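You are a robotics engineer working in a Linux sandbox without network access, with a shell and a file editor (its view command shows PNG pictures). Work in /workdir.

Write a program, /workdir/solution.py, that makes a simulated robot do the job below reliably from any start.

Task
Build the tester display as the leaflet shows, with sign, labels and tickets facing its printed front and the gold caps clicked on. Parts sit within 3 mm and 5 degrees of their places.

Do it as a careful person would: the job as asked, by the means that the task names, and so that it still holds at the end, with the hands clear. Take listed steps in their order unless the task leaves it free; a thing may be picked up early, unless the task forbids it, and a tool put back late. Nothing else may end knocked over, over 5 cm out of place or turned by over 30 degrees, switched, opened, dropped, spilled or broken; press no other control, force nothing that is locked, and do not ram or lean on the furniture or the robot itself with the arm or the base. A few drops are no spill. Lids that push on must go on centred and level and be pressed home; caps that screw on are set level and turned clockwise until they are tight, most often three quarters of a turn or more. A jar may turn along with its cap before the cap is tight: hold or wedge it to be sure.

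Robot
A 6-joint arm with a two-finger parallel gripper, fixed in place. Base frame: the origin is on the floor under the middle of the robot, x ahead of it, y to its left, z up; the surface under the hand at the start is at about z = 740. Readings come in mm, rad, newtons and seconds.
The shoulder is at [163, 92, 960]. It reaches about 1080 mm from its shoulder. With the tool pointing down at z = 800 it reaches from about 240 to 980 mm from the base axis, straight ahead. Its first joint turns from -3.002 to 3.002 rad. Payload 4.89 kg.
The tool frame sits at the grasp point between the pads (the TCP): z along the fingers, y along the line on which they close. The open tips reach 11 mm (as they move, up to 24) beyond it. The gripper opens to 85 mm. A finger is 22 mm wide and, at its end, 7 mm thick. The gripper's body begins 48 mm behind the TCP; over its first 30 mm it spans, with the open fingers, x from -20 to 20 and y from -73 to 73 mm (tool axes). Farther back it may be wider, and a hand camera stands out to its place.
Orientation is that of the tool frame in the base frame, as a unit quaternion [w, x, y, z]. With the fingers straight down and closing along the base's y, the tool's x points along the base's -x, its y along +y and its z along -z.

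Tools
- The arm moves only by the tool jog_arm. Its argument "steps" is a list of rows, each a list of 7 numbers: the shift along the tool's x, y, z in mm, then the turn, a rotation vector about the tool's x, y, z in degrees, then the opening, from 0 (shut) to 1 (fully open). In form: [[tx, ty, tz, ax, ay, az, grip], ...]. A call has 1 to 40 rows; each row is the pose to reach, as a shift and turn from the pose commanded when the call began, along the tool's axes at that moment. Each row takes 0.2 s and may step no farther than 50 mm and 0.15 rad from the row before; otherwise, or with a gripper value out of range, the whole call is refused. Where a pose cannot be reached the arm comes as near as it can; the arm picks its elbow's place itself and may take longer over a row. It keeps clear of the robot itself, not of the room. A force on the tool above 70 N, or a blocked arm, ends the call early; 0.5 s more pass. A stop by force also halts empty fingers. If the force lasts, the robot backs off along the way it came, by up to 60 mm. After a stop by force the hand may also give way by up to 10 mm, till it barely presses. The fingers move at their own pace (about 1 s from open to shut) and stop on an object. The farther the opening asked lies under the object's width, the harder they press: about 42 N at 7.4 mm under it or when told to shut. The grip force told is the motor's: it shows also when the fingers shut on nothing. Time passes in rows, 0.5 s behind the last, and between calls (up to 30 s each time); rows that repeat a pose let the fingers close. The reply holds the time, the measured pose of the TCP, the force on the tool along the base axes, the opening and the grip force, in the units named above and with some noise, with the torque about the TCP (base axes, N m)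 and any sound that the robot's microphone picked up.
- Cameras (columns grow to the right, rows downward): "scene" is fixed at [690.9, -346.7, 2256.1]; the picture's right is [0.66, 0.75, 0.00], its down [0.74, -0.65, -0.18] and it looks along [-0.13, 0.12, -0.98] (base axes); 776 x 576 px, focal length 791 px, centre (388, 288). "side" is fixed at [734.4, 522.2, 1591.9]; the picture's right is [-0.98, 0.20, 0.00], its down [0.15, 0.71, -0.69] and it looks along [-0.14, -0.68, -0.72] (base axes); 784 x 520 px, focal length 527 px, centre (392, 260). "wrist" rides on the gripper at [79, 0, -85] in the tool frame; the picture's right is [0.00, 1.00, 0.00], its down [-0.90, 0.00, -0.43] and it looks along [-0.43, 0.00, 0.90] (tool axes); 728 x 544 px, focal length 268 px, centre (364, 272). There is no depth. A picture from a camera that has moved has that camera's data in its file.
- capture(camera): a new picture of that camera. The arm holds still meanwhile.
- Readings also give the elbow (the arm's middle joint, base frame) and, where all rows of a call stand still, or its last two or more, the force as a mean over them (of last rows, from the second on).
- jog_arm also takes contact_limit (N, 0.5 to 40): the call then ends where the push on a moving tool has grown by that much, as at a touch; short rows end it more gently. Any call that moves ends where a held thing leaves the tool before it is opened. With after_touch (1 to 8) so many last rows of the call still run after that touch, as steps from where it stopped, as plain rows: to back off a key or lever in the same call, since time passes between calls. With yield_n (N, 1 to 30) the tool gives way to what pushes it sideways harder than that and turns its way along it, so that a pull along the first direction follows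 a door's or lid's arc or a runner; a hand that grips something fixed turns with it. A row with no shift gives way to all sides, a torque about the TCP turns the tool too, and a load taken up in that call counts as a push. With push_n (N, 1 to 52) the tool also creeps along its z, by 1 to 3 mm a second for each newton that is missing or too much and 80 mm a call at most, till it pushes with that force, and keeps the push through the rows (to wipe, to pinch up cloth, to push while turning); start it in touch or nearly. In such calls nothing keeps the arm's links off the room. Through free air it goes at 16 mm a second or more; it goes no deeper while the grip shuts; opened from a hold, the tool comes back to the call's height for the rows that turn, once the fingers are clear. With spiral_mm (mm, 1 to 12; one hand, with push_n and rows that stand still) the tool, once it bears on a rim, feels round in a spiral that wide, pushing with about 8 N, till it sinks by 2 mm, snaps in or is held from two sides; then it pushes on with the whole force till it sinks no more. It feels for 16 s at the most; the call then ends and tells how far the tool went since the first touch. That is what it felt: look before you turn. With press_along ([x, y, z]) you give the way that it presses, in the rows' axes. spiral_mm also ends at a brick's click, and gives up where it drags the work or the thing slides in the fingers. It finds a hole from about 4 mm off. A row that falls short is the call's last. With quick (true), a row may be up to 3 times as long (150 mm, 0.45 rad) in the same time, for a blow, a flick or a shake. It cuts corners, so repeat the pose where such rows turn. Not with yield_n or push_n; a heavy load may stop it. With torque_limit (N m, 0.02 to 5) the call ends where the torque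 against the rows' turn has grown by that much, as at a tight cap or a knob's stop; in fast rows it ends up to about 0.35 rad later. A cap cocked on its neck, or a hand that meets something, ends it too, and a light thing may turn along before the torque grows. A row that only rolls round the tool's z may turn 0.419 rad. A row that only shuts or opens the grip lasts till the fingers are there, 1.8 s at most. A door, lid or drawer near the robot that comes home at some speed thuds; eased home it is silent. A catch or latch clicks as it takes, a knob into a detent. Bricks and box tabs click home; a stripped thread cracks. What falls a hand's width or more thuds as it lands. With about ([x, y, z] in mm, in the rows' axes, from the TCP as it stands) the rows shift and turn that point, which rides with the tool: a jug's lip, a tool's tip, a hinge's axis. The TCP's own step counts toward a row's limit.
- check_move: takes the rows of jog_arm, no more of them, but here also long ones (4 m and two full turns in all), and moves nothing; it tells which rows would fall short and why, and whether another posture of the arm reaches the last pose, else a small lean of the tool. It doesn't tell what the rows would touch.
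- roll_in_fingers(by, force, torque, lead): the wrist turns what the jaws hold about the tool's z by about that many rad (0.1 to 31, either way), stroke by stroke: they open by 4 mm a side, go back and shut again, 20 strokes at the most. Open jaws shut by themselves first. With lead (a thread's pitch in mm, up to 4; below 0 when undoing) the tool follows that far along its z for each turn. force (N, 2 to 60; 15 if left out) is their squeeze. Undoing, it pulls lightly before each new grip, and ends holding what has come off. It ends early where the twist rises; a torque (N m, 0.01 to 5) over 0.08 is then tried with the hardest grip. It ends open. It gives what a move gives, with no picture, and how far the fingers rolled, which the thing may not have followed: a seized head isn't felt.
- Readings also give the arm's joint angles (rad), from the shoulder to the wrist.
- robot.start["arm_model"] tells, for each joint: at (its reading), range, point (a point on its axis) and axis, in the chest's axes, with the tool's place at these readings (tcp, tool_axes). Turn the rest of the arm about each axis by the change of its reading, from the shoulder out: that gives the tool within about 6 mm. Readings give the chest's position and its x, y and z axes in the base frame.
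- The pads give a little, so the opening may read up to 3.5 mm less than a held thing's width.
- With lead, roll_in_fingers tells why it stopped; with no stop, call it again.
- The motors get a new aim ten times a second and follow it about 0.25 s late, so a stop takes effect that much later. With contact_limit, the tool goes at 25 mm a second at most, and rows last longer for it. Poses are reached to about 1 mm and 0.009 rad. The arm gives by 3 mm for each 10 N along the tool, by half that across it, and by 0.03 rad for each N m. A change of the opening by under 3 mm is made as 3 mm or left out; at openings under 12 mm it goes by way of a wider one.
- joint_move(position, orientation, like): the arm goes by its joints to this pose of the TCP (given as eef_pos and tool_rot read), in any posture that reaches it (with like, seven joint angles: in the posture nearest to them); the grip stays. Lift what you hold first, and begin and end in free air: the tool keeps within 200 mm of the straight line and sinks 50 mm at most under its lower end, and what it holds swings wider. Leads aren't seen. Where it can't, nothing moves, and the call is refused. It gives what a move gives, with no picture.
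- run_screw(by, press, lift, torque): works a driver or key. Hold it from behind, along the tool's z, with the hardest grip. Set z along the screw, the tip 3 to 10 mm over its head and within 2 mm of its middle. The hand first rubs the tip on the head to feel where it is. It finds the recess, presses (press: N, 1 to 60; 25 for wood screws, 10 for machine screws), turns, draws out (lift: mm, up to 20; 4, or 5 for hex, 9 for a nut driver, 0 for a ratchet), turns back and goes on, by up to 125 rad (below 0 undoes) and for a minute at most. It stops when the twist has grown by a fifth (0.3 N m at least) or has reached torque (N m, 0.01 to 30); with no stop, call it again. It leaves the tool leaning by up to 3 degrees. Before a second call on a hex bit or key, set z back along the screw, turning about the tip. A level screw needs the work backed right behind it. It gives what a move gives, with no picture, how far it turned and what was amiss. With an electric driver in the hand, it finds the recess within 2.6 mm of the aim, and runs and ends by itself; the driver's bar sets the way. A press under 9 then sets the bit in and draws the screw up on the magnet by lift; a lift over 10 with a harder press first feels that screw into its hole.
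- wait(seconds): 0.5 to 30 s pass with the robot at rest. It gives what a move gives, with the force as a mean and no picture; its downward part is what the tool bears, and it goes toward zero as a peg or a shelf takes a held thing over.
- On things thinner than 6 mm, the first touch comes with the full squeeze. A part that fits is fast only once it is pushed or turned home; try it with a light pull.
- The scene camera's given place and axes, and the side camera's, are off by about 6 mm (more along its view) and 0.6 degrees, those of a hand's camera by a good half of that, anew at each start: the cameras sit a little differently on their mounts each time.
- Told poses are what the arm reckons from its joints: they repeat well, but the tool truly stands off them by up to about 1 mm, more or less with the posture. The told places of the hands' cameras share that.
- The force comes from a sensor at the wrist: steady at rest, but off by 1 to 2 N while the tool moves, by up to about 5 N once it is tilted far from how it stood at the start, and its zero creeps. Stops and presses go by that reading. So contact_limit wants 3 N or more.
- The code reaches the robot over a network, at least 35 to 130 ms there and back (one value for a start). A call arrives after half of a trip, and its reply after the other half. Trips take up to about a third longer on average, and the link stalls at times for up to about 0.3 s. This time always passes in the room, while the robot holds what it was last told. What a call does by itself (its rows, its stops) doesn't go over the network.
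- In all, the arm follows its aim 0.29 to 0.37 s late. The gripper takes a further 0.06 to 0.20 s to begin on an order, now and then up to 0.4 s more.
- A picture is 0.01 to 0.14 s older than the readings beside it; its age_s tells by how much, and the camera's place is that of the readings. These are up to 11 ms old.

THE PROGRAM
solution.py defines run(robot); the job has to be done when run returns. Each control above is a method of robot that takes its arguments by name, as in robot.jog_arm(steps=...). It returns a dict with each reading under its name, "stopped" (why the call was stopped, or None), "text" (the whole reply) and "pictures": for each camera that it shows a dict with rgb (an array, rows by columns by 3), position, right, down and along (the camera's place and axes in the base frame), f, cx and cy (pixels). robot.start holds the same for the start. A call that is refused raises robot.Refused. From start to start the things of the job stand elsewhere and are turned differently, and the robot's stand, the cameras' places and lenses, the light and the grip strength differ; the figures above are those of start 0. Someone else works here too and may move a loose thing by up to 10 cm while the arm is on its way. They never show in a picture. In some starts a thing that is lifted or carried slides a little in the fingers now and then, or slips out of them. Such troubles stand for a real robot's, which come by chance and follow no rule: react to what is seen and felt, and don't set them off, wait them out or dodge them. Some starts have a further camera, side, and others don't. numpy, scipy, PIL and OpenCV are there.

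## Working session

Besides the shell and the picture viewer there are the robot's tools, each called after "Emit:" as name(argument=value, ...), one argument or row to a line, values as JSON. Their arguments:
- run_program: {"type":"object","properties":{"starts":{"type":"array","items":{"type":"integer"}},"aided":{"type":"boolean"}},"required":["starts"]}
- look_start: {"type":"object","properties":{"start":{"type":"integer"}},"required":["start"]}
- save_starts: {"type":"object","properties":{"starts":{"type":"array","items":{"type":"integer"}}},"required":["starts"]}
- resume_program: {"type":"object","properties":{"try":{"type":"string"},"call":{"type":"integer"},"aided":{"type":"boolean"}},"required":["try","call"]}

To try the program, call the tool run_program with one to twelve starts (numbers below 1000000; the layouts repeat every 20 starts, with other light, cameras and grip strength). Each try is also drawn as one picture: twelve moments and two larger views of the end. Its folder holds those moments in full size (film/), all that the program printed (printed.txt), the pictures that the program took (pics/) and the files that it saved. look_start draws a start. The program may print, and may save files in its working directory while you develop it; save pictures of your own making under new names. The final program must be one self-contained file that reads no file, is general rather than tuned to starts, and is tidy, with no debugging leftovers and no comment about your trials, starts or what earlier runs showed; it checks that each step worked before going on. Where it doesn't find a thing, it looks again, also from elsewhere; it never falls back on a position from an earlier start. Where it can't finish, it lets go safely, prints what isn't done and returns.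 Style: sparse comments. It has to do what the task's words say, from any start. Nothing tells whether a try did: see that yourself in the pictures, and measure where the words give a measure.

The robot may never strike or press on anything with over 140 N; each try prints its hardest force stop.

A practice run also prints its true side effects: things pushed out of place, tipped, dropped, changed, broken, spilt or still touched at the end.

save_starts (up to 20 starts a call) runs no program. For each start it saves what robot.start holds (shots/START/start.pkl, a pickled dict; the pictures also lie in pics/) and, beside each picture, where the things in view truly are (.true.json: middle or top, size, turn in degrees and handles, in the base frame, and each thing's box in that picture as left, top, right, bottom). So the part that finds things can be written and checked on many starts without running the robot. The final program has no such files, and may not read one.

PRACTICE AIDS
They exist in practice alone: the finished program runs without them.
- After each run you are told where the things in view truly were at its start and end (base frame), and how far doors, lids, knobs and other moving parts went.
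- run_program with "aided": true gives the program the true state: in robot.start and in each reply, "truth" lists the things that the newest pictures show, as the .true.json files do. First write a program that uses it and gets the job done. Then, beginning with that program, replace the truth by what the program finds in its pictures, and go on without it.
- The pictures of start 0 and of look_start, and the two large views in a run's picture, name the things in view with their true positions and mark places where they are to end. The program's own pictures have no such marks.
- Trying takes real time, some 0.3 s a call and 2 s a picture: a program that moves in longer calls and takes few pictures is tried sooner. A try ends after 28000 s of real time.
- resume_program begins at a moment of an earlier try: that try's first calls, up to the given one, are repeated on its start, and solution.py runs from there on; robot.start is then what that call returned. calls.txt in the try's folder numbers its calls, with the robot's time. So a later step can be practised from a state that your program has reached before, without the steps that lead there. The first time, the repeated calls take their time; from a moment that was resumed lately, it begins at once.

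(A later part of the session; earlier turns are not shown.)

```bash
cd /workdir && cat dev/p3*.py dev/p4*.py
```

```text
# ---------------------------------------------------------------- seeing

class View:
    """A picture with its camera. For the hand camera also the tool's pose and the hand's outline."""

    def __init__(self, picture):
        self.rgb = np.asarray(picture["rgb"], np.float32)
        axes = np.array([picture["right"], picture["down"], picture["along"]], float).T
        self.told = frame(Rotation.from_matrix(axes).as_matrix(), picture["position"])
        self.camera, self.tool, self.blockers = self.told, None, []
        self.focal = picture["f"]
        self.centre = np.array([picture["cx"], picture["cy"]]) - 0.5

    def project(self, points, camera=None):
        camera = self.camera if camera is None else camera
        local = (points - camera[:3, 3]) @ camera[:3, :3]
        return local[..., :2] / np.maximum(local[..., 2:], 1e-3) * self.focal + self.centre

    def shows(self, points, blockers=(), border=4):
        pixels = self.project(points)
        size = np.array(self.rgb.shape[1::-1])
        seen = ((pixels > border) & (pixels < size - border)).all(1)
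        for solid in (*self.blockers, *blockers):
            seen &= ~solid.hides(self.camera[:3, 3], points)
        return seen

    def covered(self, pixels, solids, distance=1500.0):
        """Which pixels look at one of the solids, within a distance."""
        rays = unit(np.c_[(pixels - self.centre) / self.focal, np.ones(len(pixels))])
        ends, hit = apply(self.camera, distance * rays), np.zeros(len(pixels), bool)
        for solid in solids:
            hit |= solid.hides(self.camera[:3, 3], ends)
        return hit

    def sample(self, pixels, image=None):
        image = self.rgb if image is None else image
        flat = np.clip(pixels, -9, 9999).astype(np.float32).reshape(len(pixels), -1, 2)
        values = cv2.remap(image, flat[..., 0], flat[..., 1], cv2.INTER_LINEAR,
                           borderMode=cv2.BORDER_REPLICATE)
        return values.reshape(pixels.shape[:-1] + image.shape[2:])

    def colours(self, points):
        return self.sample(self.project(points))


class Trace:
    """The picture's edges that lie across a shape's outline, within reach pixels of it."""
    STEP = 0.25

    def __init__(self, view, shape, pose, reach, blockers=(), floor=-np.inf):
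        points, tangents = shape.outline(apply(inv(pose), view.camera[:3, 3]))
        world = apply(pose, points)
        pixels = view.project(world)
        along = view.project(apply(pose, points + 0.1 * tangents)) - pixels
        depth = norm(world - view.camera[:3, 3], axis=1)
        keep = view.shows(world, blockers) & (world[:, 2] > floor)
        keep &= norm(along, axis=1) * depth / view.focal > 0.015
        self.view, self.points, self.pixels = view, points[keep], pixels[keep]
        along = unit(along[keep])
        self.normals = np.c_[along[:, 1], -along[:, 0]]
        self.offsets = np.arange(-np.ceil(reach) - 2, np.ceil(reach) + 2.01, self.STEP)
        self.peaks = self.where = np.zeros((0, len(self.offsets)))
        if not keep.any():
            return
        across = self.pixels[:, None] + self.offsets[:, None] * self.normals[:, None]
        profile = sum(view.sample(across + k * along[:, None]) for k in (-1, 0, 1)) / 3
        slope = gaussian_filter1d(profile, 0.6 / self.STEP, axis=1, order=1) / self.STEP
        slope = slope.mean(2) if shape.bright else np.sqrt((slope ** 2).mean(2))
        before, after = np.roll(slope, 1, 1), np.roll(slope, -1, 1)
        level = np.maximum(slope - 1.5, 0)
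        self.peaks = np.where((slope > before) & (slope >= after), level / (level + 3), 0)
        bend = np.minimum(before - 2 * slope + after, -1e-6)
        self.where = self.offsets + self.STEP * np.clip((before - after) / (2 * bend), -1, 1)

    def jacobian(self, pose, axes):
        """Pixels across each edge for one mm or degree of each of the six motions about axes."""
        moved = [axes @ twist(0.05 * e) @ inv(axes) @ pose for e in np.eye(6)]
        return np.stack([((self.view.project(apply(m, self.points)) - self.pixels)
                          * self.normals).sum(1) / 0.05 for m in moved], 1)

    def nearest(self, reach):
        """Offset and strength of the likeliest edge for each sample."""
        score = self.peaks * np.exp(-(self.offsets / reach) ** 2) * (np.abs(self.offsets) < 1.5 * reach)
        rows, best = np.arange(len(score)), score.argmax(1)
        return self.where[rows, best], self.peaks[rows, best] * (score[rows, best] > 0)


def vote(shape, pose, views, span, axes, **hidden):
    """The motion within span that lays most of the outline on edges."""
    span = np.array(span, float)
    rates = [Trace(view, shape, pose, 0, **hidden).jacobian(pose, axes) for view in views]
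    if not sum(map(len, rates)):
        return np.zeros(6)
    typical = np.percentile(np.abs(np.vstack(rates)), 85, axis=0)
    cell = max(0.7, (np.prod((2 * span * typical + 1)[span > 0]) / 12000) ** (1 / (span > 0).sum()))
    steps = [np.linspace(-s, s, 2 * int(np.ceil(s * t / cell)) + 1) for s, t in zip(span, typical)]
    grid = np.array(list(itertools.product(*steps)), np.float32)
    score = np.zeros(len(grid))
    for view, rate in zip(views, rates):
        if len(rate):
            trace = Trace(view, shape, pose, min(90, (np.abs(rate) @ span).max()), **hidden)
            spread = gaussian_filter1d(trace.peaks, cell / Trace.STEP, axis=1).astype(np.float32)
            for row in range(0, len(rate), 1 + len(rate) // 400):
                index = (grid @ rate[row] - trace.offsets[0]) / Trace.STEP + 0.5
                score += spread[row].take(index.astype(int), mode="clip")
    score *= 1 - 0.03 * norm(grid / np.maximum(span, 1e-6), axis=1)
    return grid[score.argmax()].astype(float)


def fit(shape, pose, views, span, loose, axes=None, **hidden):
    """Lays a shape on the pictures. Returns its pose and the share of its outline that is borne out.

    span is how far to search and loose how far to trust each of the six motions about axes.
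    """
    own = axes is None
    axes = pose if own else axes
    start, span, loose = pose, np.array(span, float), np.array(loose, float)
    motion = vote(shape, pose, views, span, axes, **hidden) if span.any() else np.zeros(6)
    stiffness = 1 / np.maximum(loose, 1e-4) ** 2
    share = 0.0
    for reach in (2.5, 2.0, 1.5, 1.2, 1.2):
        here = axes @ twist(motion)
        pose = here @ inv(axes) @ start
        traces = [Trace(view, shape, pose, 1.5 * reach, **hidden) for view in views]
        traces = [trace for trace in traces if len(trace.points)]
        if sum(len(trace.points) for trace in traces) < 12:
            return pose, 0.0
        rate = np.vstack([trace.jacobian(pose, here) for trace in traces])
        offset, strength = np.hstack([trace.nearest(reach) for trace in traces])
        step = np.zeros(6)
        for _ in range(4):
            miss = offset - rate @ step
            weight = strength ** 2 / (1 + (3 * miss / reach) ** 2)
            step = np.linalg.solve(rate.T * weight @ rate + np.diag(stiffness),
                                   rate.T * weight @ offset - stiffness * motion)
        motion = untwist(twist(motion) @ twist(step))
        share = np.mean((np.abs(offset - rate @ step) < 0.8) & (strength > 0.25))
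    return axes @ twist(motion) @ inv(axes) @ start, share


def coloured(rgb, colour):
    """How well white-balanced pixels match a colour, from 0 to 1."""
    hue, tolerance, low, high = COLOURS[colour]
    hsv = cv2.cvtColor(np.float32(rgb).reshape(len(rgb), -1, 3), cv2.COLOR_RGB2HSV).reshape(rgb.shape)
    match = np.clip((tolerance - np.abs(wrap(hsv[..., 0] - hue))) / 4 + 0.5, 0, 1)
    match *= np.clip(np.minimum(hsv[..., 1] - low, high + 0.02 - hsv[..., 1]) / 0.06 + 0.5, 0, 1)
    darkest, brightest = {"steel": (25, 160), "white": (90, 999)}.get(colour, (25, 999))
    return np.float32(match * (hsv[..., 2] > darkest) * (hsv[..., 2] < brightest))


def white_of(view):
    pixels = view.rgb[::4, ::4].reshape(-1, 3)
    level = pixels.min(1)
    low, high = np.percentile(level, [85, 96])
    return np.median(pixels[(level >= low) & (level <= high)], axis=0)


def plan_view(views, images, centre, half, cell):
    """Images laid onto the level plane through the frame centre; NaN where no view shows it."""
    x, y = grid_of(half, cell)
    points = apply(centre, np.stack([x, y, 0 * x], -1))
    total, count = np.zeros(x.shape), np.zeros(x.shape)
    for view, image in zip(views, images):
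        seen = view.shows(points.reshape(-1, 3)).reshape(x.shape)
        total += seen * view.sample(view.project(points), image)
        count += seen
    return np.float32(np.where(count > 0, total / np.maximum(count, 1), np.nan))


def matches(plan, pattern, centre, cell, angles, contrast):
    """For each angle the pose at which the pattern fits the plan best, the best first."""
    found = []
    middle = (np.array(plan.shape[::-1]) - 1) / 2
    pattern = np.float32((pattern - pattern.mean()) / pattern.std() / pattern.size)
    rows, columns = pattern.shape
    for angle in angles:
        turning = cv2.getRotationMatrix2D(tuple(middle), float(angle), 1)
        turned = cv2.warpAffine(plan, turning, plan.shape[::-1], borderMode=cv2.BORDER_REPLICATE)
        mean, square = (cv2.blur(a, (columns, rows), anchor=(0, 0))[:1 - rows, :1 - columns]
                        for a in (turned, turned ** 2))
        score = cv2.matchTemplate(turned, pattern, cv2.TM_CCORR)
        _, best, _, corner = cv2.minMaxLoc(score / np.sqrt(np.abs(square - mean ** 2) + contrast ** 2))
        offset = (corner + (np.array([columns, rows]) - 1) / 2 - middle) * cell
        found.append((best, centre @ turn(z=angle) @ shift(*offset)))
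    return sorted(found, key=lambda match: -match[0])


def find_mat(views, around):
    cell, centre = 8.0, shift(*around[:2], TABLE_Z + MAT_THICKNESS)
    masks = []
    for view in views:
        rgb = cv2.GaussianBlur(view.rgb * (235 / white_of(view)), (0, 0), 1.2)
        masks.append(coloured(rgb, "mat") * (np.abs(rgb[..., 2] - 140) < 60))
    plan = np.nan_to_num(plan_view(views, masks, centre, (1150, 1150), cell))
    x, y = grid_of(np.array(MAT_SIZE) / 2 + 50, cell)
    pattern = np.float32((np.abs(x) < MAT_SIZE[0] / 2) & (np.abs(y) < MAT_SIZE[1] / 2))
    score, pose = matches(plan, pattern, centre, cell, range(0, 180, 3), 0.3)[0]
    dbg("mat", score, untwist(pose))  #dbg
    return pose if score > 0.25 else None


def find_leaflet(views, mat):
    """The middle of the leaflet's foot, by its print, or None."""
    cell, centre = 4.0, mat @ shift(0, MAT_SIZE[1] / 2 + 130, -MAT_THICKNESS)
    greys = [view.rgb.max(2) + 5 for view in views]
    inks = [np.clip(0.85 - grey / cv2.morphologyEx(grey, cv2.MORPH_CLOSE, np.ones((7, 7))), 0, 0.3)
            for grey in greys]
    plan = np.sqrt(np.nan_to_num(plan_view(views, inks, centre, (900, 120), cell)))
    plan = np.pad(plan, ((50, 50), (0, 0)))
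    x, y = grid_of((LEAFLET_WIDTH / 2 + 50, 70), cell)
    pattern = np.float32(np.abs(x) < LEAFLET_WIDTH / 2) * ((np.abs(y) < 5) + 0.5 * (y > 35))
    score, pose = matches(plan, pattern, centre, cell, range(-20, 21), 0.05)[0]
    dbg("leaflet", score, untwist(inv(mat) @ pose))  #dbg
    return pose if score > 0.35 else None


def find_plate(shape, views, mat, foot, enough, blockers=()):
    cell, centre = 3.0, raised(mat, foot + shape.height)
    images = [cv2.GaussianBlur(view.rgb.mean(2), (0, 0), 0.8) for view in views]
    plan = plan_view(views, images, centre, (520, 520), cell)
    plan = np.nan_to_num(plan, nan=float(np.nanmedian(plan)))
    best = None, enough
    for _, pose in matches(plan, shape.drawing(cell), centre, cell, range(0, 360, 3), 12)[:4]:
        found = fit(shape, raised(pose, -shape.height), views, (9, 9, 0, 0, 0, 2.5),
                    (20, 20, 3, 0, 0, 5), blockers=blockers)
        dbg("plate", _, untwist(inv(mat) @ found[0]), found[1])  #dbg
        best = max(best, found, key=lambda f: f[1])
    return best[0]


def colour_peaks(kind, colour, views, mat):
    """Poses at which the kind's core shows the colour from all views, the best first."""
    cell, height = 3.0, RACK_FLOOR if kind.rack else 0.0
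    x, y = grid_of(np.array(MAT_SIZE) / 2 + (40, 75), cell)
    images = [cv2.GaussianBlur(coloured(cv2.GaussianBlur(view.rgb, (0, 0), 0.8), colour), (0, 0), 0.8)
              for view in views]
    total, count = np.zeros(x.shape), np.zeros(x.shape)
    core = kind.core
    floor = apply(mat, np.stack([x, y, 0 * x + height], -1))
    for view, image in zip(views, images):
        middle = floor + core[:, 2].mean() * UP
        steep = unit(view.camera[:3, 3] - middle)[..., 2] ** 2
        weight = steep * view.shows(middle.reshape(-1, 3)).reshape(x.shape)
        for point in core:
            total += weight * view.sample(view.project(floor + mat[:3, :3] @ point), image)
        count += weight * len(core)
    score = cv2.GaussianBlur(total / np.maximum(count, 0.3 * len(core)), (0, 0), 1)
    score -= cv2.GaussianBlur(score, (0, 0), 9, borderType=cv2.BORDER_REPLICATE)
    rows, columns = np.nonzero((score == maximum_filter(score, 11)) & (score > 0.12))
    peaks = sorted(zip(rows, columns), key=lambda peak: -score[peak])
    return [mat @ shift(x[peak], y[peak], height) for peak in peaks]


def colour_share(part, pose, views, blockers=()):
    """How much of a part's core shows its colour; 1 if none of that is in sight."""
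    shares = []
    for view in views if part.kind.core is not None else ():
        points = apply(pose, part.kind.core)
        points = points[view.shows(points, blockers)]
        if len(points) > 2:
            shares.append(sum(coloured(view.colours(points), colour) for colour in part.colours).mean())
    return np.mean(shares) if shares else 1.0


def evidence(view, alike):
    """1 where a picture shows one of some colours, 0 where that may be a known thing, else -1.

    alike holds for each of the colours the known things that have it.
    """
    rgb = cv2.GaussianBlur(view.rgb, (0, 0), 0.7)
    image = np.full(rgb.shape[:2], -1, np.float32)
    for colour, solids in alike.items():
        rows, columns = np.nonzero(coloured(rgb, colour) > 0.5)
        image[rows, columns] = ~view.covered(np.c_[columns, rows], solids)
    return cv2.morphologyEx(image, cv2.MORPH_CLOSE, np.ones((5, 5)))


def blobs(shape, views, alike, mat, things, near):
    """The places on the mat and around it where the colours show from all sides, the likeliest first."""
    steps = np.arange(-520.0, 520, 5), np.arange(-220.0, 380, 5), np.arange(-7.0, 130, 5)
    grid = apply(mat, np.stack(np.meshgrid(*steps, indexing="ij"), -1))
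    shown = np.array([view.sample(view.project(grid), evidence(view, alike)) for view in views])
    likely = (shown > 0.5).sum(0) > 1
    share, shown = np.zeros(likely.shape, np.float32), shown[:, likely]
    if likely.any():
        seen = np.array([view.shows(grid[likely], things) for view in views]) * np.abs(shown)
< truncated lines 287-313 >
...ion.random(chains, random_state=rng).as_matrix()
    places = around + rng.normal(0, 0.25 * shape.radius, (chains, 3))
    for size in np.geomspace(1, 0.02, 24):
        change = rng.normal(0, size, (chains, tries, 6)) * (np.arange(tries) > 0)[:, None]
        turned = Rotation.from_rotvec(0.45 * change[..., :3].reshape(-1, 3)).as_matrix()
        turned = turns[:, None] @ turned.reshape(chains, tries, 3, 3)
        placed = places[:, None] + (3 + 0.2 * shape.radius) * change[..., 3:]
        world = (points - shape.middle) @ turned.swapaxes(2, 3) + placed[:, :, None]
        scores = sum((np.maximum(unit(view.camera[:3, 3] - around) @ turned @ normals.T, 0)
                      * view.sample(view.project(world), image)).mean(2) for view, image in zip(views, images))
        best = np.arange(chains), scores.argmax(1)
        turns, places, scores = turned[best], placed[best], scores[best]
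    poses = []
    for i in np.argsort(-scores):
        pose = frame(turns[i], places[i]) @ shift(*-shape.middle)
        if scores[i] > 0.75 * scores.max() > 0 and len(poses) < 4 and all(
                shape.distance(apply(inv(other) @ pose, points)).max() > 2 + shape.radius / 20 for other in poses):
            poses.append(pose)
            dbg("  likely", 4 * scores[i] / len(views), tilt(pose), places[i], level=2)  #dbg
    return poses


def marks(part, pose, views, blockers=()):
    """Above zero if a part's groove or print shows where the pose has it, below if it doesn't."""
    if part.kind is POST:
        points, normal = spots([10], (-6, 0, 6), POST_TOP - np.arange(10, GROOVE - 8, 3)), (1, 0, 0)
    elif part.kind is POT:
        points, normal = spots(np.linspace(-10, 10, 30), np.linspace(-10, 10, 30), [36]), UP
    elif part.kind is TICKET:
        points, normal = spots(np.linspace(-14, 14, 50), [-1.5], np.linspace(16, 21, 8)), (0, -1, 0)
    elif part.kind is SIGN:
        points, normal = spots(np.linspace(-70, 70, 70), [-1.5], np.linspace(25, 70, 22)), (0, -1, 0)
    else:
        return 0.0
    points, found = apply(pose, points), []
    for view in views:
        sight = view.camera[:3, 3] - points.mean(0)
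        square = unit(sight) @ pose[:3, :3] @ normal
        seen = view.shows(points, blockers)
        if square > 0.3 and seen.mean() > (0.5 if part.kind is SIGN else 0.999):
            rgb = view.colours(points[seen])
            if part.kind is POST:
                one, middle, other = rgb.reshape(3, -1).mean(1)
                contrast = np.log((one + other + 2) / (2 * middle + 2))
            else:
                contrast = np.ptp(np.percentile(rgb.min(1) / (rgb.max(1) + 5), [25, 95]))
            found.append((square / norm(sight), contrast))
    return max(found)[1] - 0.13 if found else 0.0


def label_turn(pose, views, blockers=()):
    """By how much a tester's label is turned off the front of pose."""
    angles = np.arange(-180.0, 180.0)
    out = np.c_[np.sin(np.radians(angles)), -np.cos(np.radians(angles)), 0 * angles]
    points = apply(pose, 15 * out[:, None] + LABEL_HEIGHTS[:, None] * UP)
    evidence, looked, rise = np.zeros((3, 360))
    for view in views:
        sight = apply(inv(pose), view.camera[:3, 3]) - 15 * out - 37 * UP
        square = (unit(sight) * out).sum(1)
        seen = view.shows(points.reshape(-1, 3), blockers).reshape(360, -1)
        good = (square > np.maximum(0.1, 0.35 * norm(unit(sight)[:, :2], axis=1))) & (seen.sum(1) >= 6)
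        if good.any():
            rgb = view.colours(points)
            pale = rgb.min(2) / np.maximum(rgb.max(2), 1)
            level = np.nanpercentile(np.where(seen, pale, np.nan)[good], 65, axis=1)
            evidence[good] += np.clip((level - 0.68) / 0.15, -1, 1)
            looked += good
            slope = gaussian_filter1d(pale, 1.5, axis=0, order=1, mode="wrap")
            rise += good * (slope * seen).mean(1) * square / norm(sight, axis=1)
    window = np.abs(wrap(angles[:, None] - angles)) < LABEL_HALF_ANGLE
    rough = np.argmax(window @ (evidence - 0.02 * gaussian_filter1d(np.float64(looked > 0), 30, mode="wrap")))
    if (window[rough] & (evidence > 0)).sum() < 15:
        return angles[rough] if evidence[np.abs(angles) < 35].sum() < -15 else 0.0
    near = angles[rough] + np.arange(-14, 14.1, 0.25)
    left, right = (np.interp(near + s * LABEL_HALF_ANGLE, angles, rise, period=360) for s in (-1, 1))
    return wrap(near[gaussian_filter1d(left - right, 6).argmax()])


def lettering_turn(part, pose, view):
    """By how much the word on a pot's lid is turned, or None if it doesn't show."""
    x, y = grid_of((18, 18), 0.3)
    points = apply(pose, np.stack([x, y, 0 * x + part.kind.shape.height], -1))
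    inside = np.hypot(x, y) < 17
    if not view.shows(points[inside]).all():
        return None
    rgb = view.colours(points)
    pale = cv2.GaussianBlur(rgb.min(2) / (rgb.max(2) + 5), (0, 0), 0.8)
    pale = cv2.morphologyEx(pale, cv2.MORPH_TOPHAT, np.ones((19, 19)))[inside]
    ground, peak = np.percentile(pale, [50, 99])
    if peak - ground < 0.08:
        return None
    ink = (pale - ground) / (peak - ground) - 0.3
    where, ink = np.c_[x[inside], y[inside]][ink > 0], ink[ink > 0]
    spread = np.cov(where.T, aweights=ink)
    rough = np.degrees(np.arctan2(2 * spread[0, 1], spread[0, 0] - spread[1, 1]) / 2)

    def rows(angle):
        heights = where @ (-np.sin(np.radians(angle)), np.cos(np.radians(angle)))
        return np.histogram(heights, 240, (-12, 12), weights=ink)[0]

    angle = max(rough + np.arange(-12, 12, 0.5), key=lambda a: norm(gaussian_filter1d(rows(a), 4, order=1)))
    slope = gaussian_filter1d(rows(angle), 4, order=1)
    low, high = slope.argmax(), slope.argmin()
    above, below = rows(angle)[high + 9:high + 35].sum(), rows(angle)[max(0, low - 35):max(0, low - 9)].sum()
    dbg("lettering", rough, angle, above, below, peak - ground, level=2)  #dbg
    # The green pot's word has a descender, the other two have ascenders.
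    return wrap(angle + 180 * ((above > below) == (part.colour == "green")))


def calibrate(views, poses, base):
    """The hand camera's true place against its told one, and the base's pose, from views of it."""
    found = []
    for view, pose in zip(views, poses):
        trace = Trace(view, BASE, pose, 2)
        offset, strength = trace.nearest(1.3)
        good = strength > 0.3
        found.append((trace.points[good], trace.normals[good],
                      (trace.pixels + offset[:, None] * trace.normals)[good]))

    def unpack(x):
        return twist(x[:6]), base @ standing(x[6:9], x[9])

    def misses(x):
        error, pose = unpack(x)
        return np.concatenate([((view.project(apply(pose, points), view.told @ error) - pixels)
                                * normals).sum(1) for view, (points, normals, pixels) in zip(views, found)])

    rough = least_squares(misses, np.zeros(10))
    fine = least_squares(misses, rough.x, loss="cauchy", f_scale=0.4)
    return unpack(fine.x)



# ---------------------------------------------------------------- the arm

FULL_OPENING = 85.0


def tip_reach(opening):
    """How far the finger tips stand beyond the TCP."""
    return 24.3 - 0.94 * (57.15 - np.sqrt(57.15 ** 2 - (opening / 2 - 4.9) ** 2))


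def finger_solids(opening):
    inner, tip = opening / 2, tip_reach(opening)
    solids = [Solid((-20, -42, -100), (20, 42, -48))]
    for s in (-1, 1):
        solids += [Solid((-11, s * inner, tip - 38), (11, s * (inner + 7), tip)),
                   Solid((-8, s * inner, tip - 42), (8, s * (inner + 13), tip - 6)),
                   Solid((-14, s * inner, -45), (14, s * (inner + 30), tip - 41)),
                   Solid((-20, s * inner / 2, -60), (20, s * (inner + 8), -36)),
                   Solid((-14, s * 30, -84), (14, s * (62 + opening / 8), tip - 62))]
    return solids


@functools.lru_cache(None)
def hand_points(opening):
    solids = finger_solids(opening) + [Solid((-55, -15, -120), (-32, 15, -83)),
                                       Solid((35, -15, -125), (97, 15, -83))]
    return np.vstack([s.surface(7) for s in solids] + [drum(38, -200, -100).surface(12)])


def yaw_and_swing(tool):
    """A tool's turn about the vertical, and its lean as a rotation vector after that turn."""
    down = tool[:3, :3] @ pointing_down()[:3, :3].T
    _, _, z, w = Rotation.from_matrix(down).as_quat()
    yaw = np.degrees(2 * np.arctan2(z, w))
    return yaw, untwist(turn(z=-yaw) @ frame(down))[3:]


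def between(a, b, step, angle_step, spins=0):
    """Tool poses from a to b that start and end gently, with so many full turns added to the yaw."""
    (yaw, swing), (last_yaw, last_swing) = yaw_and_swing(a), yaw_and_swing(b)
    turning, leaning, way = wrap(last_yaw - yaw) + 360 * spins, last_swing - swing, b[:3, 3] - a[:3, 3]
    count = int(np.ceil(1.6 * max(norm(way) / step, (abs(turning) + norm(leaning)) / angle_step) + 1e-3))
    return [standing(a[:3, 3] + t * way, yaw + t * turning) @ turn(*swing + t * leaning) @ pointing_down()
            for t in (1 - np.cos(np.pi * np.arange(1, count + 1) / count)) / 2]


def way_out(tool):
    """Upward, but not against either finger."""
    return unit(UP - tool[:3, 1] * tool[2, 1])


class Arm:
    """Moves the tool, keeps track of the commanded pose, and knows what the arm reaches."""

    def __init__(self, robot):
        self.robot, self.snapped = robot, False
        self.read(robot.start)
        self.aim, self.opening = self.pose, FULL_OPENING
        model = robot.start["arm_model"]
        point, axis, tcp = np.array(model["point"]), np.array(model["axis"]), np.array(model["tcp"])
        self.shoulder = point[0] + robot.start["chest position"]
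        self.upper = norm(np.cross(point[3] - point[1], axis[1]))
        self.fore = norm(np.cross(point[4] - point[3], axis[1]))
        self.length = (tcp - point[5]) @ axis[6]
        self.wrist = abs((tcp - point[4]) @ axis[5])
        self.offset = (tcp - self.length * axis[6] - point[0]) @ axis[1]
        self.roll_limit = np.degrees(model["range"][6][1]) - 10

    def read(self, reply):
        self.reply = reply
        w, x, y, z = reply["tool_rot"]
        self.pose = frame(Rotation.from_quat([x, y, z, w]).as_matrix(), reply["eef_pos"])
        self.width = reply["width"]
        self.snapped |= "snap" in str(reply.get("heard"))

    def posture(self, pose):
        """Stretch of the elbow (1 is straight), roll of the last joint, and balls round the wrist."""
        along = pose[:3, 2]
        centre = pose[:3, 3] - self.length * along
        out = centre - self.shoulder
        swing = np.arctan2(out[1], out[0]) - np.arcsin(min(1, self.offset / norm(out[:2])))
        side = np.array([-np.sin(swing), np.cos(swing), 0])
        back = unit(np.cross(side, along))
        roll = np.degrees(np.arctan2(np.cross(back, pose[:3, 0]) @ along, back @ pose[:3, 0]))
        joint = centre + self.wrist * back
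        span = joint - self.offset * side - self.shoulder
        cosine = (norm(span) ** 2 + self.fore ** 2 - self.upper ** 2) / (2 * norm(span) * self.fore)
        elbow = turn(*side * np.degrees(np.arccos(min(1, cosine))))[:3, :3] @ -unit(span)
        end = joint - self.offset * side
        balls = [centre - 20 * along, centre + 50 * back, joint + 20 * back, (joint + end) / 2, end,
                 end - 20 * side, end + 70 * elbow, end + 140 * elbow]
        return norm(span) / (self.upper + self.fore), roll, np.array(balls)

    def reaches(self, pose, slack=0.0):
        stretch, roll, _ = self.posture(pose)
        return 0.24 - slack < stretch < 0.992 + slack / 3 and abs(roll) < self.roll_limit + 400 * slack

    def sweep(self, a, b, step=44.0, angle_step=7.5):
        """Poses from a to b, turning the way that the last joint allows."""
        short = between(a, b, step, angle_step)
        rolls = np.array([self.posture(pose)[1] for pose in [a] + short])
        spins = int(np.round((np.unwrap(rolls, period=360)[-1] - rolls[-1]) / 360))
        return between(a, b, step, angle_step, spins) if spins else short

    def jog(self, poses, **options):
        """One call. Returns why it stopped, or None."""
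        start = self.aim
        rows = [[*map(float, untwist(inv(start) @ pose)), self.opening / FULL_OPENING] for pose in poses]
        try:
            self.read(self.robot.jog_arm(steps=rows, **options))
        except self.robot.Refused as refusal:
            raise Trouble(f"a move was refused ({refusal})") from refusal
        stopped = self.reply["stopped"]
        way = unit(poses[-1][:3, 3] - start[:3, 3])
        if stopped and "row's line" in stopped and np.allclose(start[:3, :3], poses[-1][:3, :3]):
            self.aim = shift(*way * (way @ (self.pose[:3, 3] - start[:3, 3]))) @ start
        elif stopped or "push_n" in options or "yield_n" in options:
            self.aim = self.pose
        else:
            self.aim = poses[-1]
        dbg("  jog", len(rows), options, untwist(inv(self.aim) @ self.pose), self.reply["force"], self.width, self.reply["grip_force"], stopped and stopped[:90], self.reply.get("heard", ""), level=2)  #dbg
        return stopped

    def follow(self, poses):
        """Goes through poses in free air."""
        while poses:
            count = 1
            while count < min(len(poses), 40) and norm(untwist(inv(self.aim) @ poses[count])[3:]) < 170:
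                count += 1
            stopped = self.jog(poses[:count])
            if stopped:
                raise Trouble(f"a move stopped ({stopped})")
            poses = poses[count:]
        error = untwist(inv(self.aim) @ self.pose)
        self.aim = self.aim @ twist(error * np.where(np.abs(error) > (1, 1, 1, 0.5, 0.5, 0.5), 1, 0.25))
        if norm(error[:3]) > 12 or norm(error[3:]) > 6:
            raise Trouble("a move fell short")

    def glide(self, pose, step=25.0):
        self.follow(self.sweep(self.aim, pose, step))

    def settle(self, pose, tolerance=0.45):
        """Goes to a pose close by and trims what the joints' friction leaves."""
        self.glide(pose)
        for _ in range(3):
            error = (pose[:3, 3] - self.pose[:3, 3]) * (1, 1, 0)
            if norm(error) < tolerance:
                break
            self.jog([shift(*0.7 * error) @ self.aim])

    def advance(self, way, limit, step=5.0):
        """Shifts by way until the force has grown by limit. Tells whether it did."""
        count = int(np.clip(np.ceil(norm(way) / step), 1, 40))
        stopped = self.jog([shift(*way * (i + 1) / count) @ self.aim for i in range(count)],
                           contact_limit=limit)
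        if stopped and "force" not in stopped:
            raise Trouble(f"a move stopped ({stopped})")
        return bool(stopped)

    def grip(self, opening):
        self.opening = float(np.clip(opening, 0, FULL_OPENING))
        self.jog([self.aim])

    def holds(self):
        self.jog([self.aim] * 4)
        return self.width > 1.2 and self.reply["grip_force"] > 2.5
```

```bash
cd /workdir && sed -n 283,316p dev/p3.py; cat dev/p5.py
```

```text
    likely = (shown > 0.5).sum(0) > 1
    share, shown = np.zeros(likely.shape, np.float32), shown[:, likely]
    if likely.any():
        seen = np.array([view.shows(grid[likely], things) for view in views]) * np.abs(shown)
        share[likely] = (seen * (shown > 0)).sum(0) / (seen.sum(0) + 0.4)
    labels, _ = label(maximum_filter(share, 3) > 0.68)
    labels, weights, points = labels[share > 0.68], share[share > 0.68] ** 3, grid[share > 0.68]
    found = []
    for number in np.unique(labels):
        inside = labels == number
        middle = np.average(points[inside], axis=0, weights=weights[inside])
        size = min(weights[inside].sum() / shape.radius, 1.5)
        found.append((size / (1 + norm((middle - near)[:2]) / 150), middle))
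    dbg("blobs", [(worth, apply(inv(mat), middle).round()) for worth, middle in sorted(found, key=lambda blob: -blob[0])[:4]])  #dbg
    return [middle for _, middle in sorted(found, key=lambda blob: -blob[0])]


def likely_poses(shape, views, alike, things, around):
    """Unlike poses in which a shape's silhouette covers most of the colour and little else, the best first."""
    rng, chains, tries = np.random.default_rng(0), 240, 10
    points, normals = shape.patches(140, rng)
    images = []
    for view in views:
        image = evidence(view, alike)
        pixels = np.indices(image.shape)[::-1, 2::4, 2::4]
        hidden = view.covered(pixels.reshape(2, -1).T, things + view.blockers,
                              norm(view.camera[:3, 3] - around) - 0.3 * shape.radius)
        hidden = cv2.resize(np.float32(hidden).reshape(pixels.shape[1:]), image.shape[::-1])
        images.append(cv2.GaussianBlur(np.where(image < 0, hidden - 1, image), (0, 0), 1.2))
        images[-1][[0, -1]] = images[-1][:, [0, -1]] = 0
    turns = Rotation.random(chains, random_state=rng).as_matrix()
    places = around + rng.normal(0, 0.25 * shape.radius, (chains, 3))
    for size in np.geomspace(1, 0.02, 24):
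        change = rng.normal(0, size, (chains, tries, 6)) * (np.arange(tries) > 0)[:, None]
# ---------------------------------------------------------------- the bench

TALLEST = 235.0
WRIST_RADIUS = 52.0
SIGHT = np.array([[79.0, 0.0, -85.0], [-0.17, 0.0, 0.985]])


def gap(points, solids, enough):
    """The least distance from the points to the solids, as far as it is under enough."""
    low, high = points.min(0) - enough, points.max(0) + enough
    for solid in solids:
        extent = np.abs(solid.pose[:3, :3]) @ solid.half
        if (solid.pose[:3, 3] + extent > low).all() and (solid.pose[:3, 3] - extent < high).all():
            enough = min(enough, solid.distance(points).min())
    return enough


class Bench:
    """Knows what stands where, and takes the hand and its camera from place to place in between."""

    def __init__(self, robot):
        self.robot, self.arm = robot, Arm(robot)
        self.parts = leaflet()
        self.mat = self.base = self.leaflet = None
        self.surveyed = False
        self.held = self.hold = None
        self.error, self.balance, self.mounts = np.eye(4), None, []

    def standing_about(self, *but):
        return [p for p in self.parts if p.pose is not None and p is not self.held and p not in but]

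    def things(self, *but):
        solids = [solid for part in self.standing_about(*but) for solid in part.solids()]
        return solids + ([] if self.base is None or BASE in but else [BASE.solids[0].at(self.base)])

    def racks(self):
        return [block(*p.kind.rack[:2], -RACK_FLOOR, p.kind.rack[2] - RACK_FLOOR).at(p.home)
                for p in self.parts if p.home is not None]

    def floors(self):
        return [MAT.solids[0].at(self.mat), block(3000, 3000, -99, -MAT_THICKNESS).at(self.mat)]

    def room(self):
        """The wall and the leaning leaflet behind the mat, and the cloths beside it."""
        half = MAT_SIZE[0] / 2
        foot, width = shift(0, MAT_SIZE[1] / 2 + 30, -MAT_THICKNESS), 1800
        if self.leaflet is not None:
            foot, width = inv(self.mat) @ self.leaflet @ shift(y=-12), LEAFLET_WIDTH + 100
        solids = [block(width, 200, 0, 380, 0, 100).at(foot @ turn(x=-27)),
                  block(3000, 200, -99, 1500, 0, WALL_Y + 100)]
        solids += [block(300, 500, -MAT_THICKNESS, 25, s * (half + 160)) for s in (-1, 1)]
        if not self.surveyed:
            solids.append(block(MAT_SIZE[0] + 40, MAT_SIZE[1] + 40, 0, TALLEST))
        return [solid.at(self.mat) for solid in solids]

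    def obstacles(self, *but):
        return self.room() + self.racks() + self.things(*but)

    def clearance(self, pose, opening, solids, enough, laden=False):
        points = hand_points(round(opening))
        if laden and self.held:
            points = np.vstack([points, apply(self.hold, self.held.kind.shape.skin)])
        wrist = gap(self.arm.posture(pose)[2], solids, enough + WRIST_RADIUS) - WRIST_RADIUS
        return gap(apply(pose, points), solids, wrist) if wrist > 0 else wrist

    def within_reach(self, pose):
        inward = unit((self.arm.shoulder - pose[:3, 3]) * (1, 1, 0))
        for _ in range(60):
            if self.arm.posture(pose)[0] > 0.965:
                pose = shift(*10 * inward) @ pose
        return pose

    def routes(self, start, goal):
        """Ways from start to goal: straight, over the top, by the front, and then any way round."""
        yield [goal]
        top = max(start[2, 3], goal[2, 3])
        forward = -self.mat[:3, 1]
        options = itertools.product((0, 30, 70, 120, 180, 250, 330), (0, 50, 90, 150), (0, 50, 150))
        for rise, out, back in sorted(options, key=sum):
            ends = shift(*out * forward) @ start, shift(*back * forward) @ goal
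            above = [self.within_reach(raised(pose, top + rise - pose[2, 3])) for pose in ends]
            yield [ends[0], *above, ends[1], goal]
        rng = np.random.default_rng(0)
        for size in np.linspace(60, 260, 300):
            ends = [raised(pose, rng.choice((0, 25, 60))) for pose in (start, goal)]
            vias = [self.within_reach(shift(*size * rng.uniform((-1, -1, 0), 1)) @ pose) for pose in ends]
            yield [ends[0], *vias, ends[1], goal]

    def travel(self, goal):
        arm, start = self.arm, self.arm.aim
        solids = self.obstacles() + self.floors()
        opening = arm.width if self.held else max(arm.width, arm.opening)
        ends = [(pose[:3, 3], self.clearance(pose, opening, solids, 18, True)) for pose in (start, goal)]
        rooms = {}

        def free(pose, widening):
            key = pose.round(2).tobytes()
            if key not in rooms:
                reached = arm.reaches(pose, 0.01)
                rooms[key] = self.clearance(pose, opening, solids, 20, True) if reached else -np.inf
            return rooms[key] >= min(18, *(room - 1.5 + widening * norm(pose[:3, 3] - end)
                                           for end, room in ends))

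        for widening, count in ((0.12, 85), (0.04, 85), (0.04, None), (0.0, None)):
            for route in itertools.islice(self.routes(start, goal), count):
                if all(free(pose, widening) for pose in route):
                    poses = [pose for a, b in zip([start] + route, route)
                             if not np.allclose(a, b, atol=1e-3) for pose in arm.sweep(a, b)]
                    if all(free(pose, widening) for pose in poses):
                        dbg(" travel", widening, count, len(poses), untwist(inv(self.mat) @ goal)[:3], [e[1] for e in ends], level=2)  #dbg
                        return arm.follow(poses)
        raise Trouble("there is no free way for the hand")

    def vantage(self, point, distance, yaw=0.0, lean=0.0):
        """A tool pose from which the camera sees a point well, or None."""
        solids = self.obstacles() + self.floors()
        pose = frame((self.mat @ pointing_down(yaw, lean))[:3, :3])
        pose = shift(*point - apply(pose, SIGHT[0] + distance * SIGHT[1])) @ pose
        for rise in range(0, 200, 20):
            tried = self.within_reach(raised(pose, rise))
            if self.arm.reaches(tried) and self.clearance(tried, self.arm.width, solids, 25, True) >= 22:
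                return tried
        return None

    def look(self):
        view = View(self.robot.capture(camera="wrist")["pictures"]["wrist"])
        if self.balance is None:
            white = white_of(view)
            self.balance = white.mean() / white
        view.rgb *= self.balance
        self.mounts.append(untwist(inv(self.arm.pose) @ view.told))
        view.tool = view.told @ inv(twist(np.median(self.mounts, axis=0)))
        view.camera = view.told @ self.error
        view.blockers = [solid.at(view.tool, 0.3) for solid in finger_solids(self.arm.width + 1.2)]
        dbg_view(view)  #dbg
        return view

    def look_from(self, stations):
        views = []
        for station in stations:
            pose = self.vantage(*station)
            if pose is not None:
                self.travel(pose)
                views.append(self.look())
        return views

    def overview(self, aside=0):
        side = 1 if apply(inv(self.mat), self.arm.aim[:3, 3])[0] > 0 else -1
        there = [(apply(self.mat, (side * x, aside - 40, 0)), 410) for x in (330, 110, -110, -330)]
        back = [(apply(self.mat, (side * x, aside - 30, 0)), 450, 0, 25) for x in (-270, 0, 270)]
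        return self.look_from(there + back)

    def look_round(self, point, distance):
        turns = (-90, 30), (0, 30), (0, -10), (90, 30), (160, 20)
        return self.look_from([(point, distance, *turning) for turning in turns])


class Surveyor(Bench):
    """Finds the mat, the base and the parts, and the hand camera's true place."""

    def find_mat(self):
        for _ in range(4):
            picture = self.robot.capture(camera="scene")["pictures"]["scene"]
            self.mat = find_mat([View(picture)], self.arm.pose[:3, 3])
            if self.mat is not None:
                if self.mat[:3, 1] @ (self.mat[:3, 3] - self.arm.shoulder) < 0:
                    self.mat = self.mat @ turn(z=180)
                return
            inward = unit((self.arm.shoulder - self.arm.aim[:3, 3]) * (1, 1, 0))
            self.arm.glide(shift(*40 * inward + 50 * UP) @ self.arm.aim)
        raise Trouble("the mat isn't to be seen")

    def find_base(self, views):
        """The base's rough pose; views gains closer ones."""
        for _ in range(2):
            base = find_plate(BASE, views, self.mat, BASE_THICKNESS, 0.25)
            middle = (self.mat if base is None else base)[:3, 3]
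            views += self.look_from([(middle, 340, 90), (middle, 340, -90)])
            if base is not None:
                return standing(middle, heading(base))
        raise Trouble("the base isn't to be seen")

    def calibrate(self, views, span):
        fits = [fit(BASE, self.base, [view], (span, span, 0.7 * span, 0, 0, span / 8), (20, 20, 9, 1, 1, 2),
                    blockers=self.things(BASE)) for view in views]
        good = [(view, pose) for view, (pose, share) in zip(views, fits) if share > 0.5]
        dbg("calibration shares", [share for _, share in fits])  #dbg
        if len(good) < 3:
            raise Trouble("the base isn't seen well enough")
        self.error, self.base = calibrate(*zip(*good), self.base)
        dbg("calibration", untwist(self.error), untwist(self.base))  #dbg
        self.mat[2, 3] = self.base[2, 3] - BASE_THICKNESS
        for view in views:
            view.camera = view.told @ self.error

    def survey(self):
        self.surveyed, self.base = False, None
        for part in self.parts:
            part.pose = part.home = None
        self.find_mat()
        views = self.overview()
        self.base = self.find_base(views)
        self.calibrate(views, 12)
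        self.mat, _ = fit(MAT, self.mat, views, (40, 40, 0, 0, 0, 4), (50, 50, 0, 0, 0, 5),
                          blockers=self.things())
        self.leaflet = find_leaflet(views, self.mat)
        order = (SHELF, POST, SIGN, TESTER, SUPPORT, POT, CAP, TICKET, CUP)
        for part in sorted(self.parts, key=lambda p: order.index(p.kind)):
            pose, score = self.locate(part, views)
            part.pose = pose if score > 0.42 else None
        self.surveyed = all(part.pose is not None for part in self.parts if part.kind is POST)
        middle = self.base[:3, 3]
        views += self.look_from([(middle, 200, -90), (middle, 230, 0, 25), (middle, 190, 0, -10),
                                 (middle, 200, 90), (middle, 220, 170, -15)])
        self.calibrate(views, 3)
        for part in self.standing_about():
            part.pose = self.facing(part, self.refit(part, part.pose, views, 2)[0], views)
            if part.kind.rack:
                part.home = standing(part.pose[:3, 3], heading(part.pose))
        self.find_missing(views)
        self.surveyed = True

    def survey_again(self):
        """Looks whether the base and the loose parts are still where they were, and finds them if not."""
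        views = self.overview()
        try:
            self.follow_base(views)
        except Trouble:
            self.move_base(self.find_base(views))
            self.follow_base(views, 6)
        for part in self.standing_about():
            if not part.done:
                pose, score = self.rate(part, part.pose, views, 3)
                dbg("again", part.name, score, level=1 + (score > 0.7))  #dbg
                if score < 0.55 or norm((pose - part.pose)[:3, 3]) > 3:
                    part.last_seen, part.pose = part.pose[:3, 3], None
        self.find_missing(views)

    def find_missing(self, views):
        for part in self.parts:
            if part.pose is None:
                pose, score = self.locate(part, views)
                if score < 0.75:
                    pose, score = max((pose, score), self.search(part, views), key=lambda found: found[1])
                part.pose = pose if score > 0.42 else None

    def move_base(self, base):
        for part in self.parts:
            if part.done:
                part.pose = base @ inv(self.base) @ part.pose
        self.base = base

    def follow_base(self, views, span=3):
        hiding = self.held.solids() if self.held else []
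        base, share = fit(BASE, self.base, views, (span, span, 0, 0, 0, span / 6), (5, 5, 1, 0, 0, 1),
                          blockers=self.things(BASE) + hiding)
        dbg("base", untwist(inv(self.base) @ base), share, level=1 + (share > 0.8))  #dbg
        if share < 0.5:
            raise Trouble("the base isn't where it was")
        self.move_base(base)

    def refit(self, part, pose, views, span):
        """A loose part's pose and the share of its outline that is borne out."""
        kind, askew = part.kind, tilt(pose) > 3
        yaw = 0 if kind.round and tilt(pose) < 8 else 10
        loose = np.array([30, 30, 0.6, 0, 0, yaw])
        if len(views) > 2 and askew:
            loose[2:5] = 4, 8, 8
        elif len(views) > 2 and kind is SIGN:
            loose[3] = 3
        racked = kind.rack and tilt(pose) < 8
        axes = standing(apply(pose, kind.shape.middle * (tilt(pose) > 20)), heading(pose))
        return fit(kind.shape, pose, views, (span, span, 0, 0, 0, min(span, yaw, 6)), loose, axes,
                   blockers=self.things(part) + ([] if racked else self.racks()),
                   floor=self.mat[2, 3] + kind.rack[2] + 1 if racked else -np.inf)

    def rate(self, part, guess, views, span):
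        pose, share = self.refit(part, guess, views, span)
        return pose, share * min(1.0, 0.4 + colour_share(part, pose, views, self.things(part)))

    def guesses(self, part, views):
        """Poses in which a part may be standing on the mat or in its rack."""
        kind, others = part.kind, self.things(part)
        if kind is SHELF:
            return [find_plate(kind.shape, views, self.mat, 0, 0.0, others)]
        poses = [pose for pose in colour_peaks(kind, part.colour, views, self.mat)
                 if gap(apply(pose, [(0, 0, 12)]), others, 9) > 6][:8]
        if kind is SIGN:
            poses += [pose @ shift(y=-2) @ turn(x=-3) for pose in poses]
        if kind is POT:
            for pose in list(poses):
                on_mat = apply(inv(self.mat), pose[:3, 3])
                over = np.abs(on_mat[:2]) - np.array(MAT_SIZE) / 2
                if over.max() > -5:
                    out = np.sign(on_mat) * np.r_[over == over.max(), 0]
                    poses.append(pose @ shift(*-5 * out - 4 * UP) @ turn(*14 * np.cross(UP, out)))
                    poses.append(raised(pose, -MAT_THICKNESS))
        return poses

    def locate(self, part, views):
        """The pose of a part that stands upright, and how well the views bear it out."""
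        pose, score = None, 0.0
        for guess in self.guesses(part, views):
            if guess is not None and score < 0.85:
                pose, score = max((pose, score), self.rate(part, guess, views, 9), key=lambda f: f[1])
        dbg("located", part.name, None if pose is None else untwist(inv(self.mat) @ pose), score)  #dbg
        return None if pose is None else self.facing(part, pose, views), score

    def alike(self, part):
        """For each of a part's colours the other things that have it."""
        margins = [(3000, 1000, -10, -9, 0, s * (MAT_SIZE[1] / 2 + 498)) for s in (-1, 1)]
        margins += [(1000, 3000, -10, -9, s * (MAT_SIZE[0] / 2 + 498)) for s in (-1, 1)]
        fixed = {"white": [block(*margin).at(self.mat) for margin in margins] + [BASE.solids[0].at(self.base)],
                 "wood": self.racks()}
        return {colour: [solid.at(np.eye(4), 1) for solid in fixed.get(colour, []) + [
            solid for other in self.standing_about(part) if colour in other.colours for solid in other.solids()]]
            for colour in part.colours}

    def search(self, part, views):
        """The pose of a part that may lie anywhere in any way, from close by where its colour shows."""
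        kind, alike, best = part.kind, self.alike(part), (None, 0.0)
        about = self.things(part) + self.racks()
        hiding = self.floors() + self.room() + [BASE.solids[0].at(self.base)]
        hiding += [solid.at(np.eye(4), 2) for solid in self.things(part, BASE) + self.racks()]
        near = self.base[:3, 3] if part.last_seen is None else part.last_seen
        span = np.array([2, 2, 2 + kind.shape.height / 40, 3, 3, 0 if kind.round else 3])
        for middle in blobs(kind.shape, views, alike, self.mat, hiding, near)[:3]:
            close = self.look_round(middle, 150 + kind.shape.radius)
            dbg_state(self, "searched " + part.name, middle=middle, close=len(close))  #dbg
            found = []
            for pose, twin in itertools.product(likely_poses(kind.shape, close, alike, about, middle), kind.twins):
                pose = pose @ kind.twin(*twin)
                pose, share = fit(kind.shape, pose, close, span, 2 * span, pose @ shift(*kind.shape.middle),
                                  blockers=about)
                share *= min(1.0, 0.4 + colour_share(part, pose, close, about))
                if gap(apply(pose, kind.shape.skin), about + self.floors(), 9) < 4:
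                    found.append((share + np.clip(marks(part, pose, close, about), -0.1, 0.1), share, pose))
                    dbg("  fit", twin, tilt(pose), share, found[-1][0], level=2)  #dbg
            if found:
                _, share, pose = max(found, key=lambda f: f[0])
                if tilt(pose) < 3:
                    pose = standing(pose[:3, 3], heading(pose))
                dbg("searched", part.name, apply(inv(self.mat) @ pose, kind.shape.middle), tilt(pose), share)  #dbg
                best = max(best, (self.facing(part, pose, close), share), key=lambda f: f[1])
            if best[1] > 0.6:
                break
        return best

    def facing(self, part, pose, views):
        """A part's pose, turned as its groove or its print shows."""
        kind, others = part.kind, self.things(part)
        if kind is TESTER and tilt(pose) < 20:
            return pose @ turn(z=label_turn(pose, views, others))
        if kind is POT and tilt(pose) < 20:
            for view in sorted(views, key=lambda v: norm(v.camera[:3, 3] - pose[:3, 3])):
                angle = lettering_turn(part, pose, view)
                if angle is not None:
                    return pose @ turn(z=angle)
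        if kind.round:
            return pose
        near = [view for view in views if kind is POST or norm(view.camera[:3, 3] - pose[:3, 3]) < 260]
        front, back = (marks(part, pose @ turn(z=spin), near, others) for spin in (0, 180))
        dbg("marks", part.name, front, back, level=1 + (front > back - 0.02))  #dbg
        return pose @ turn(z=180) if back > front + 0.09 else pose
```

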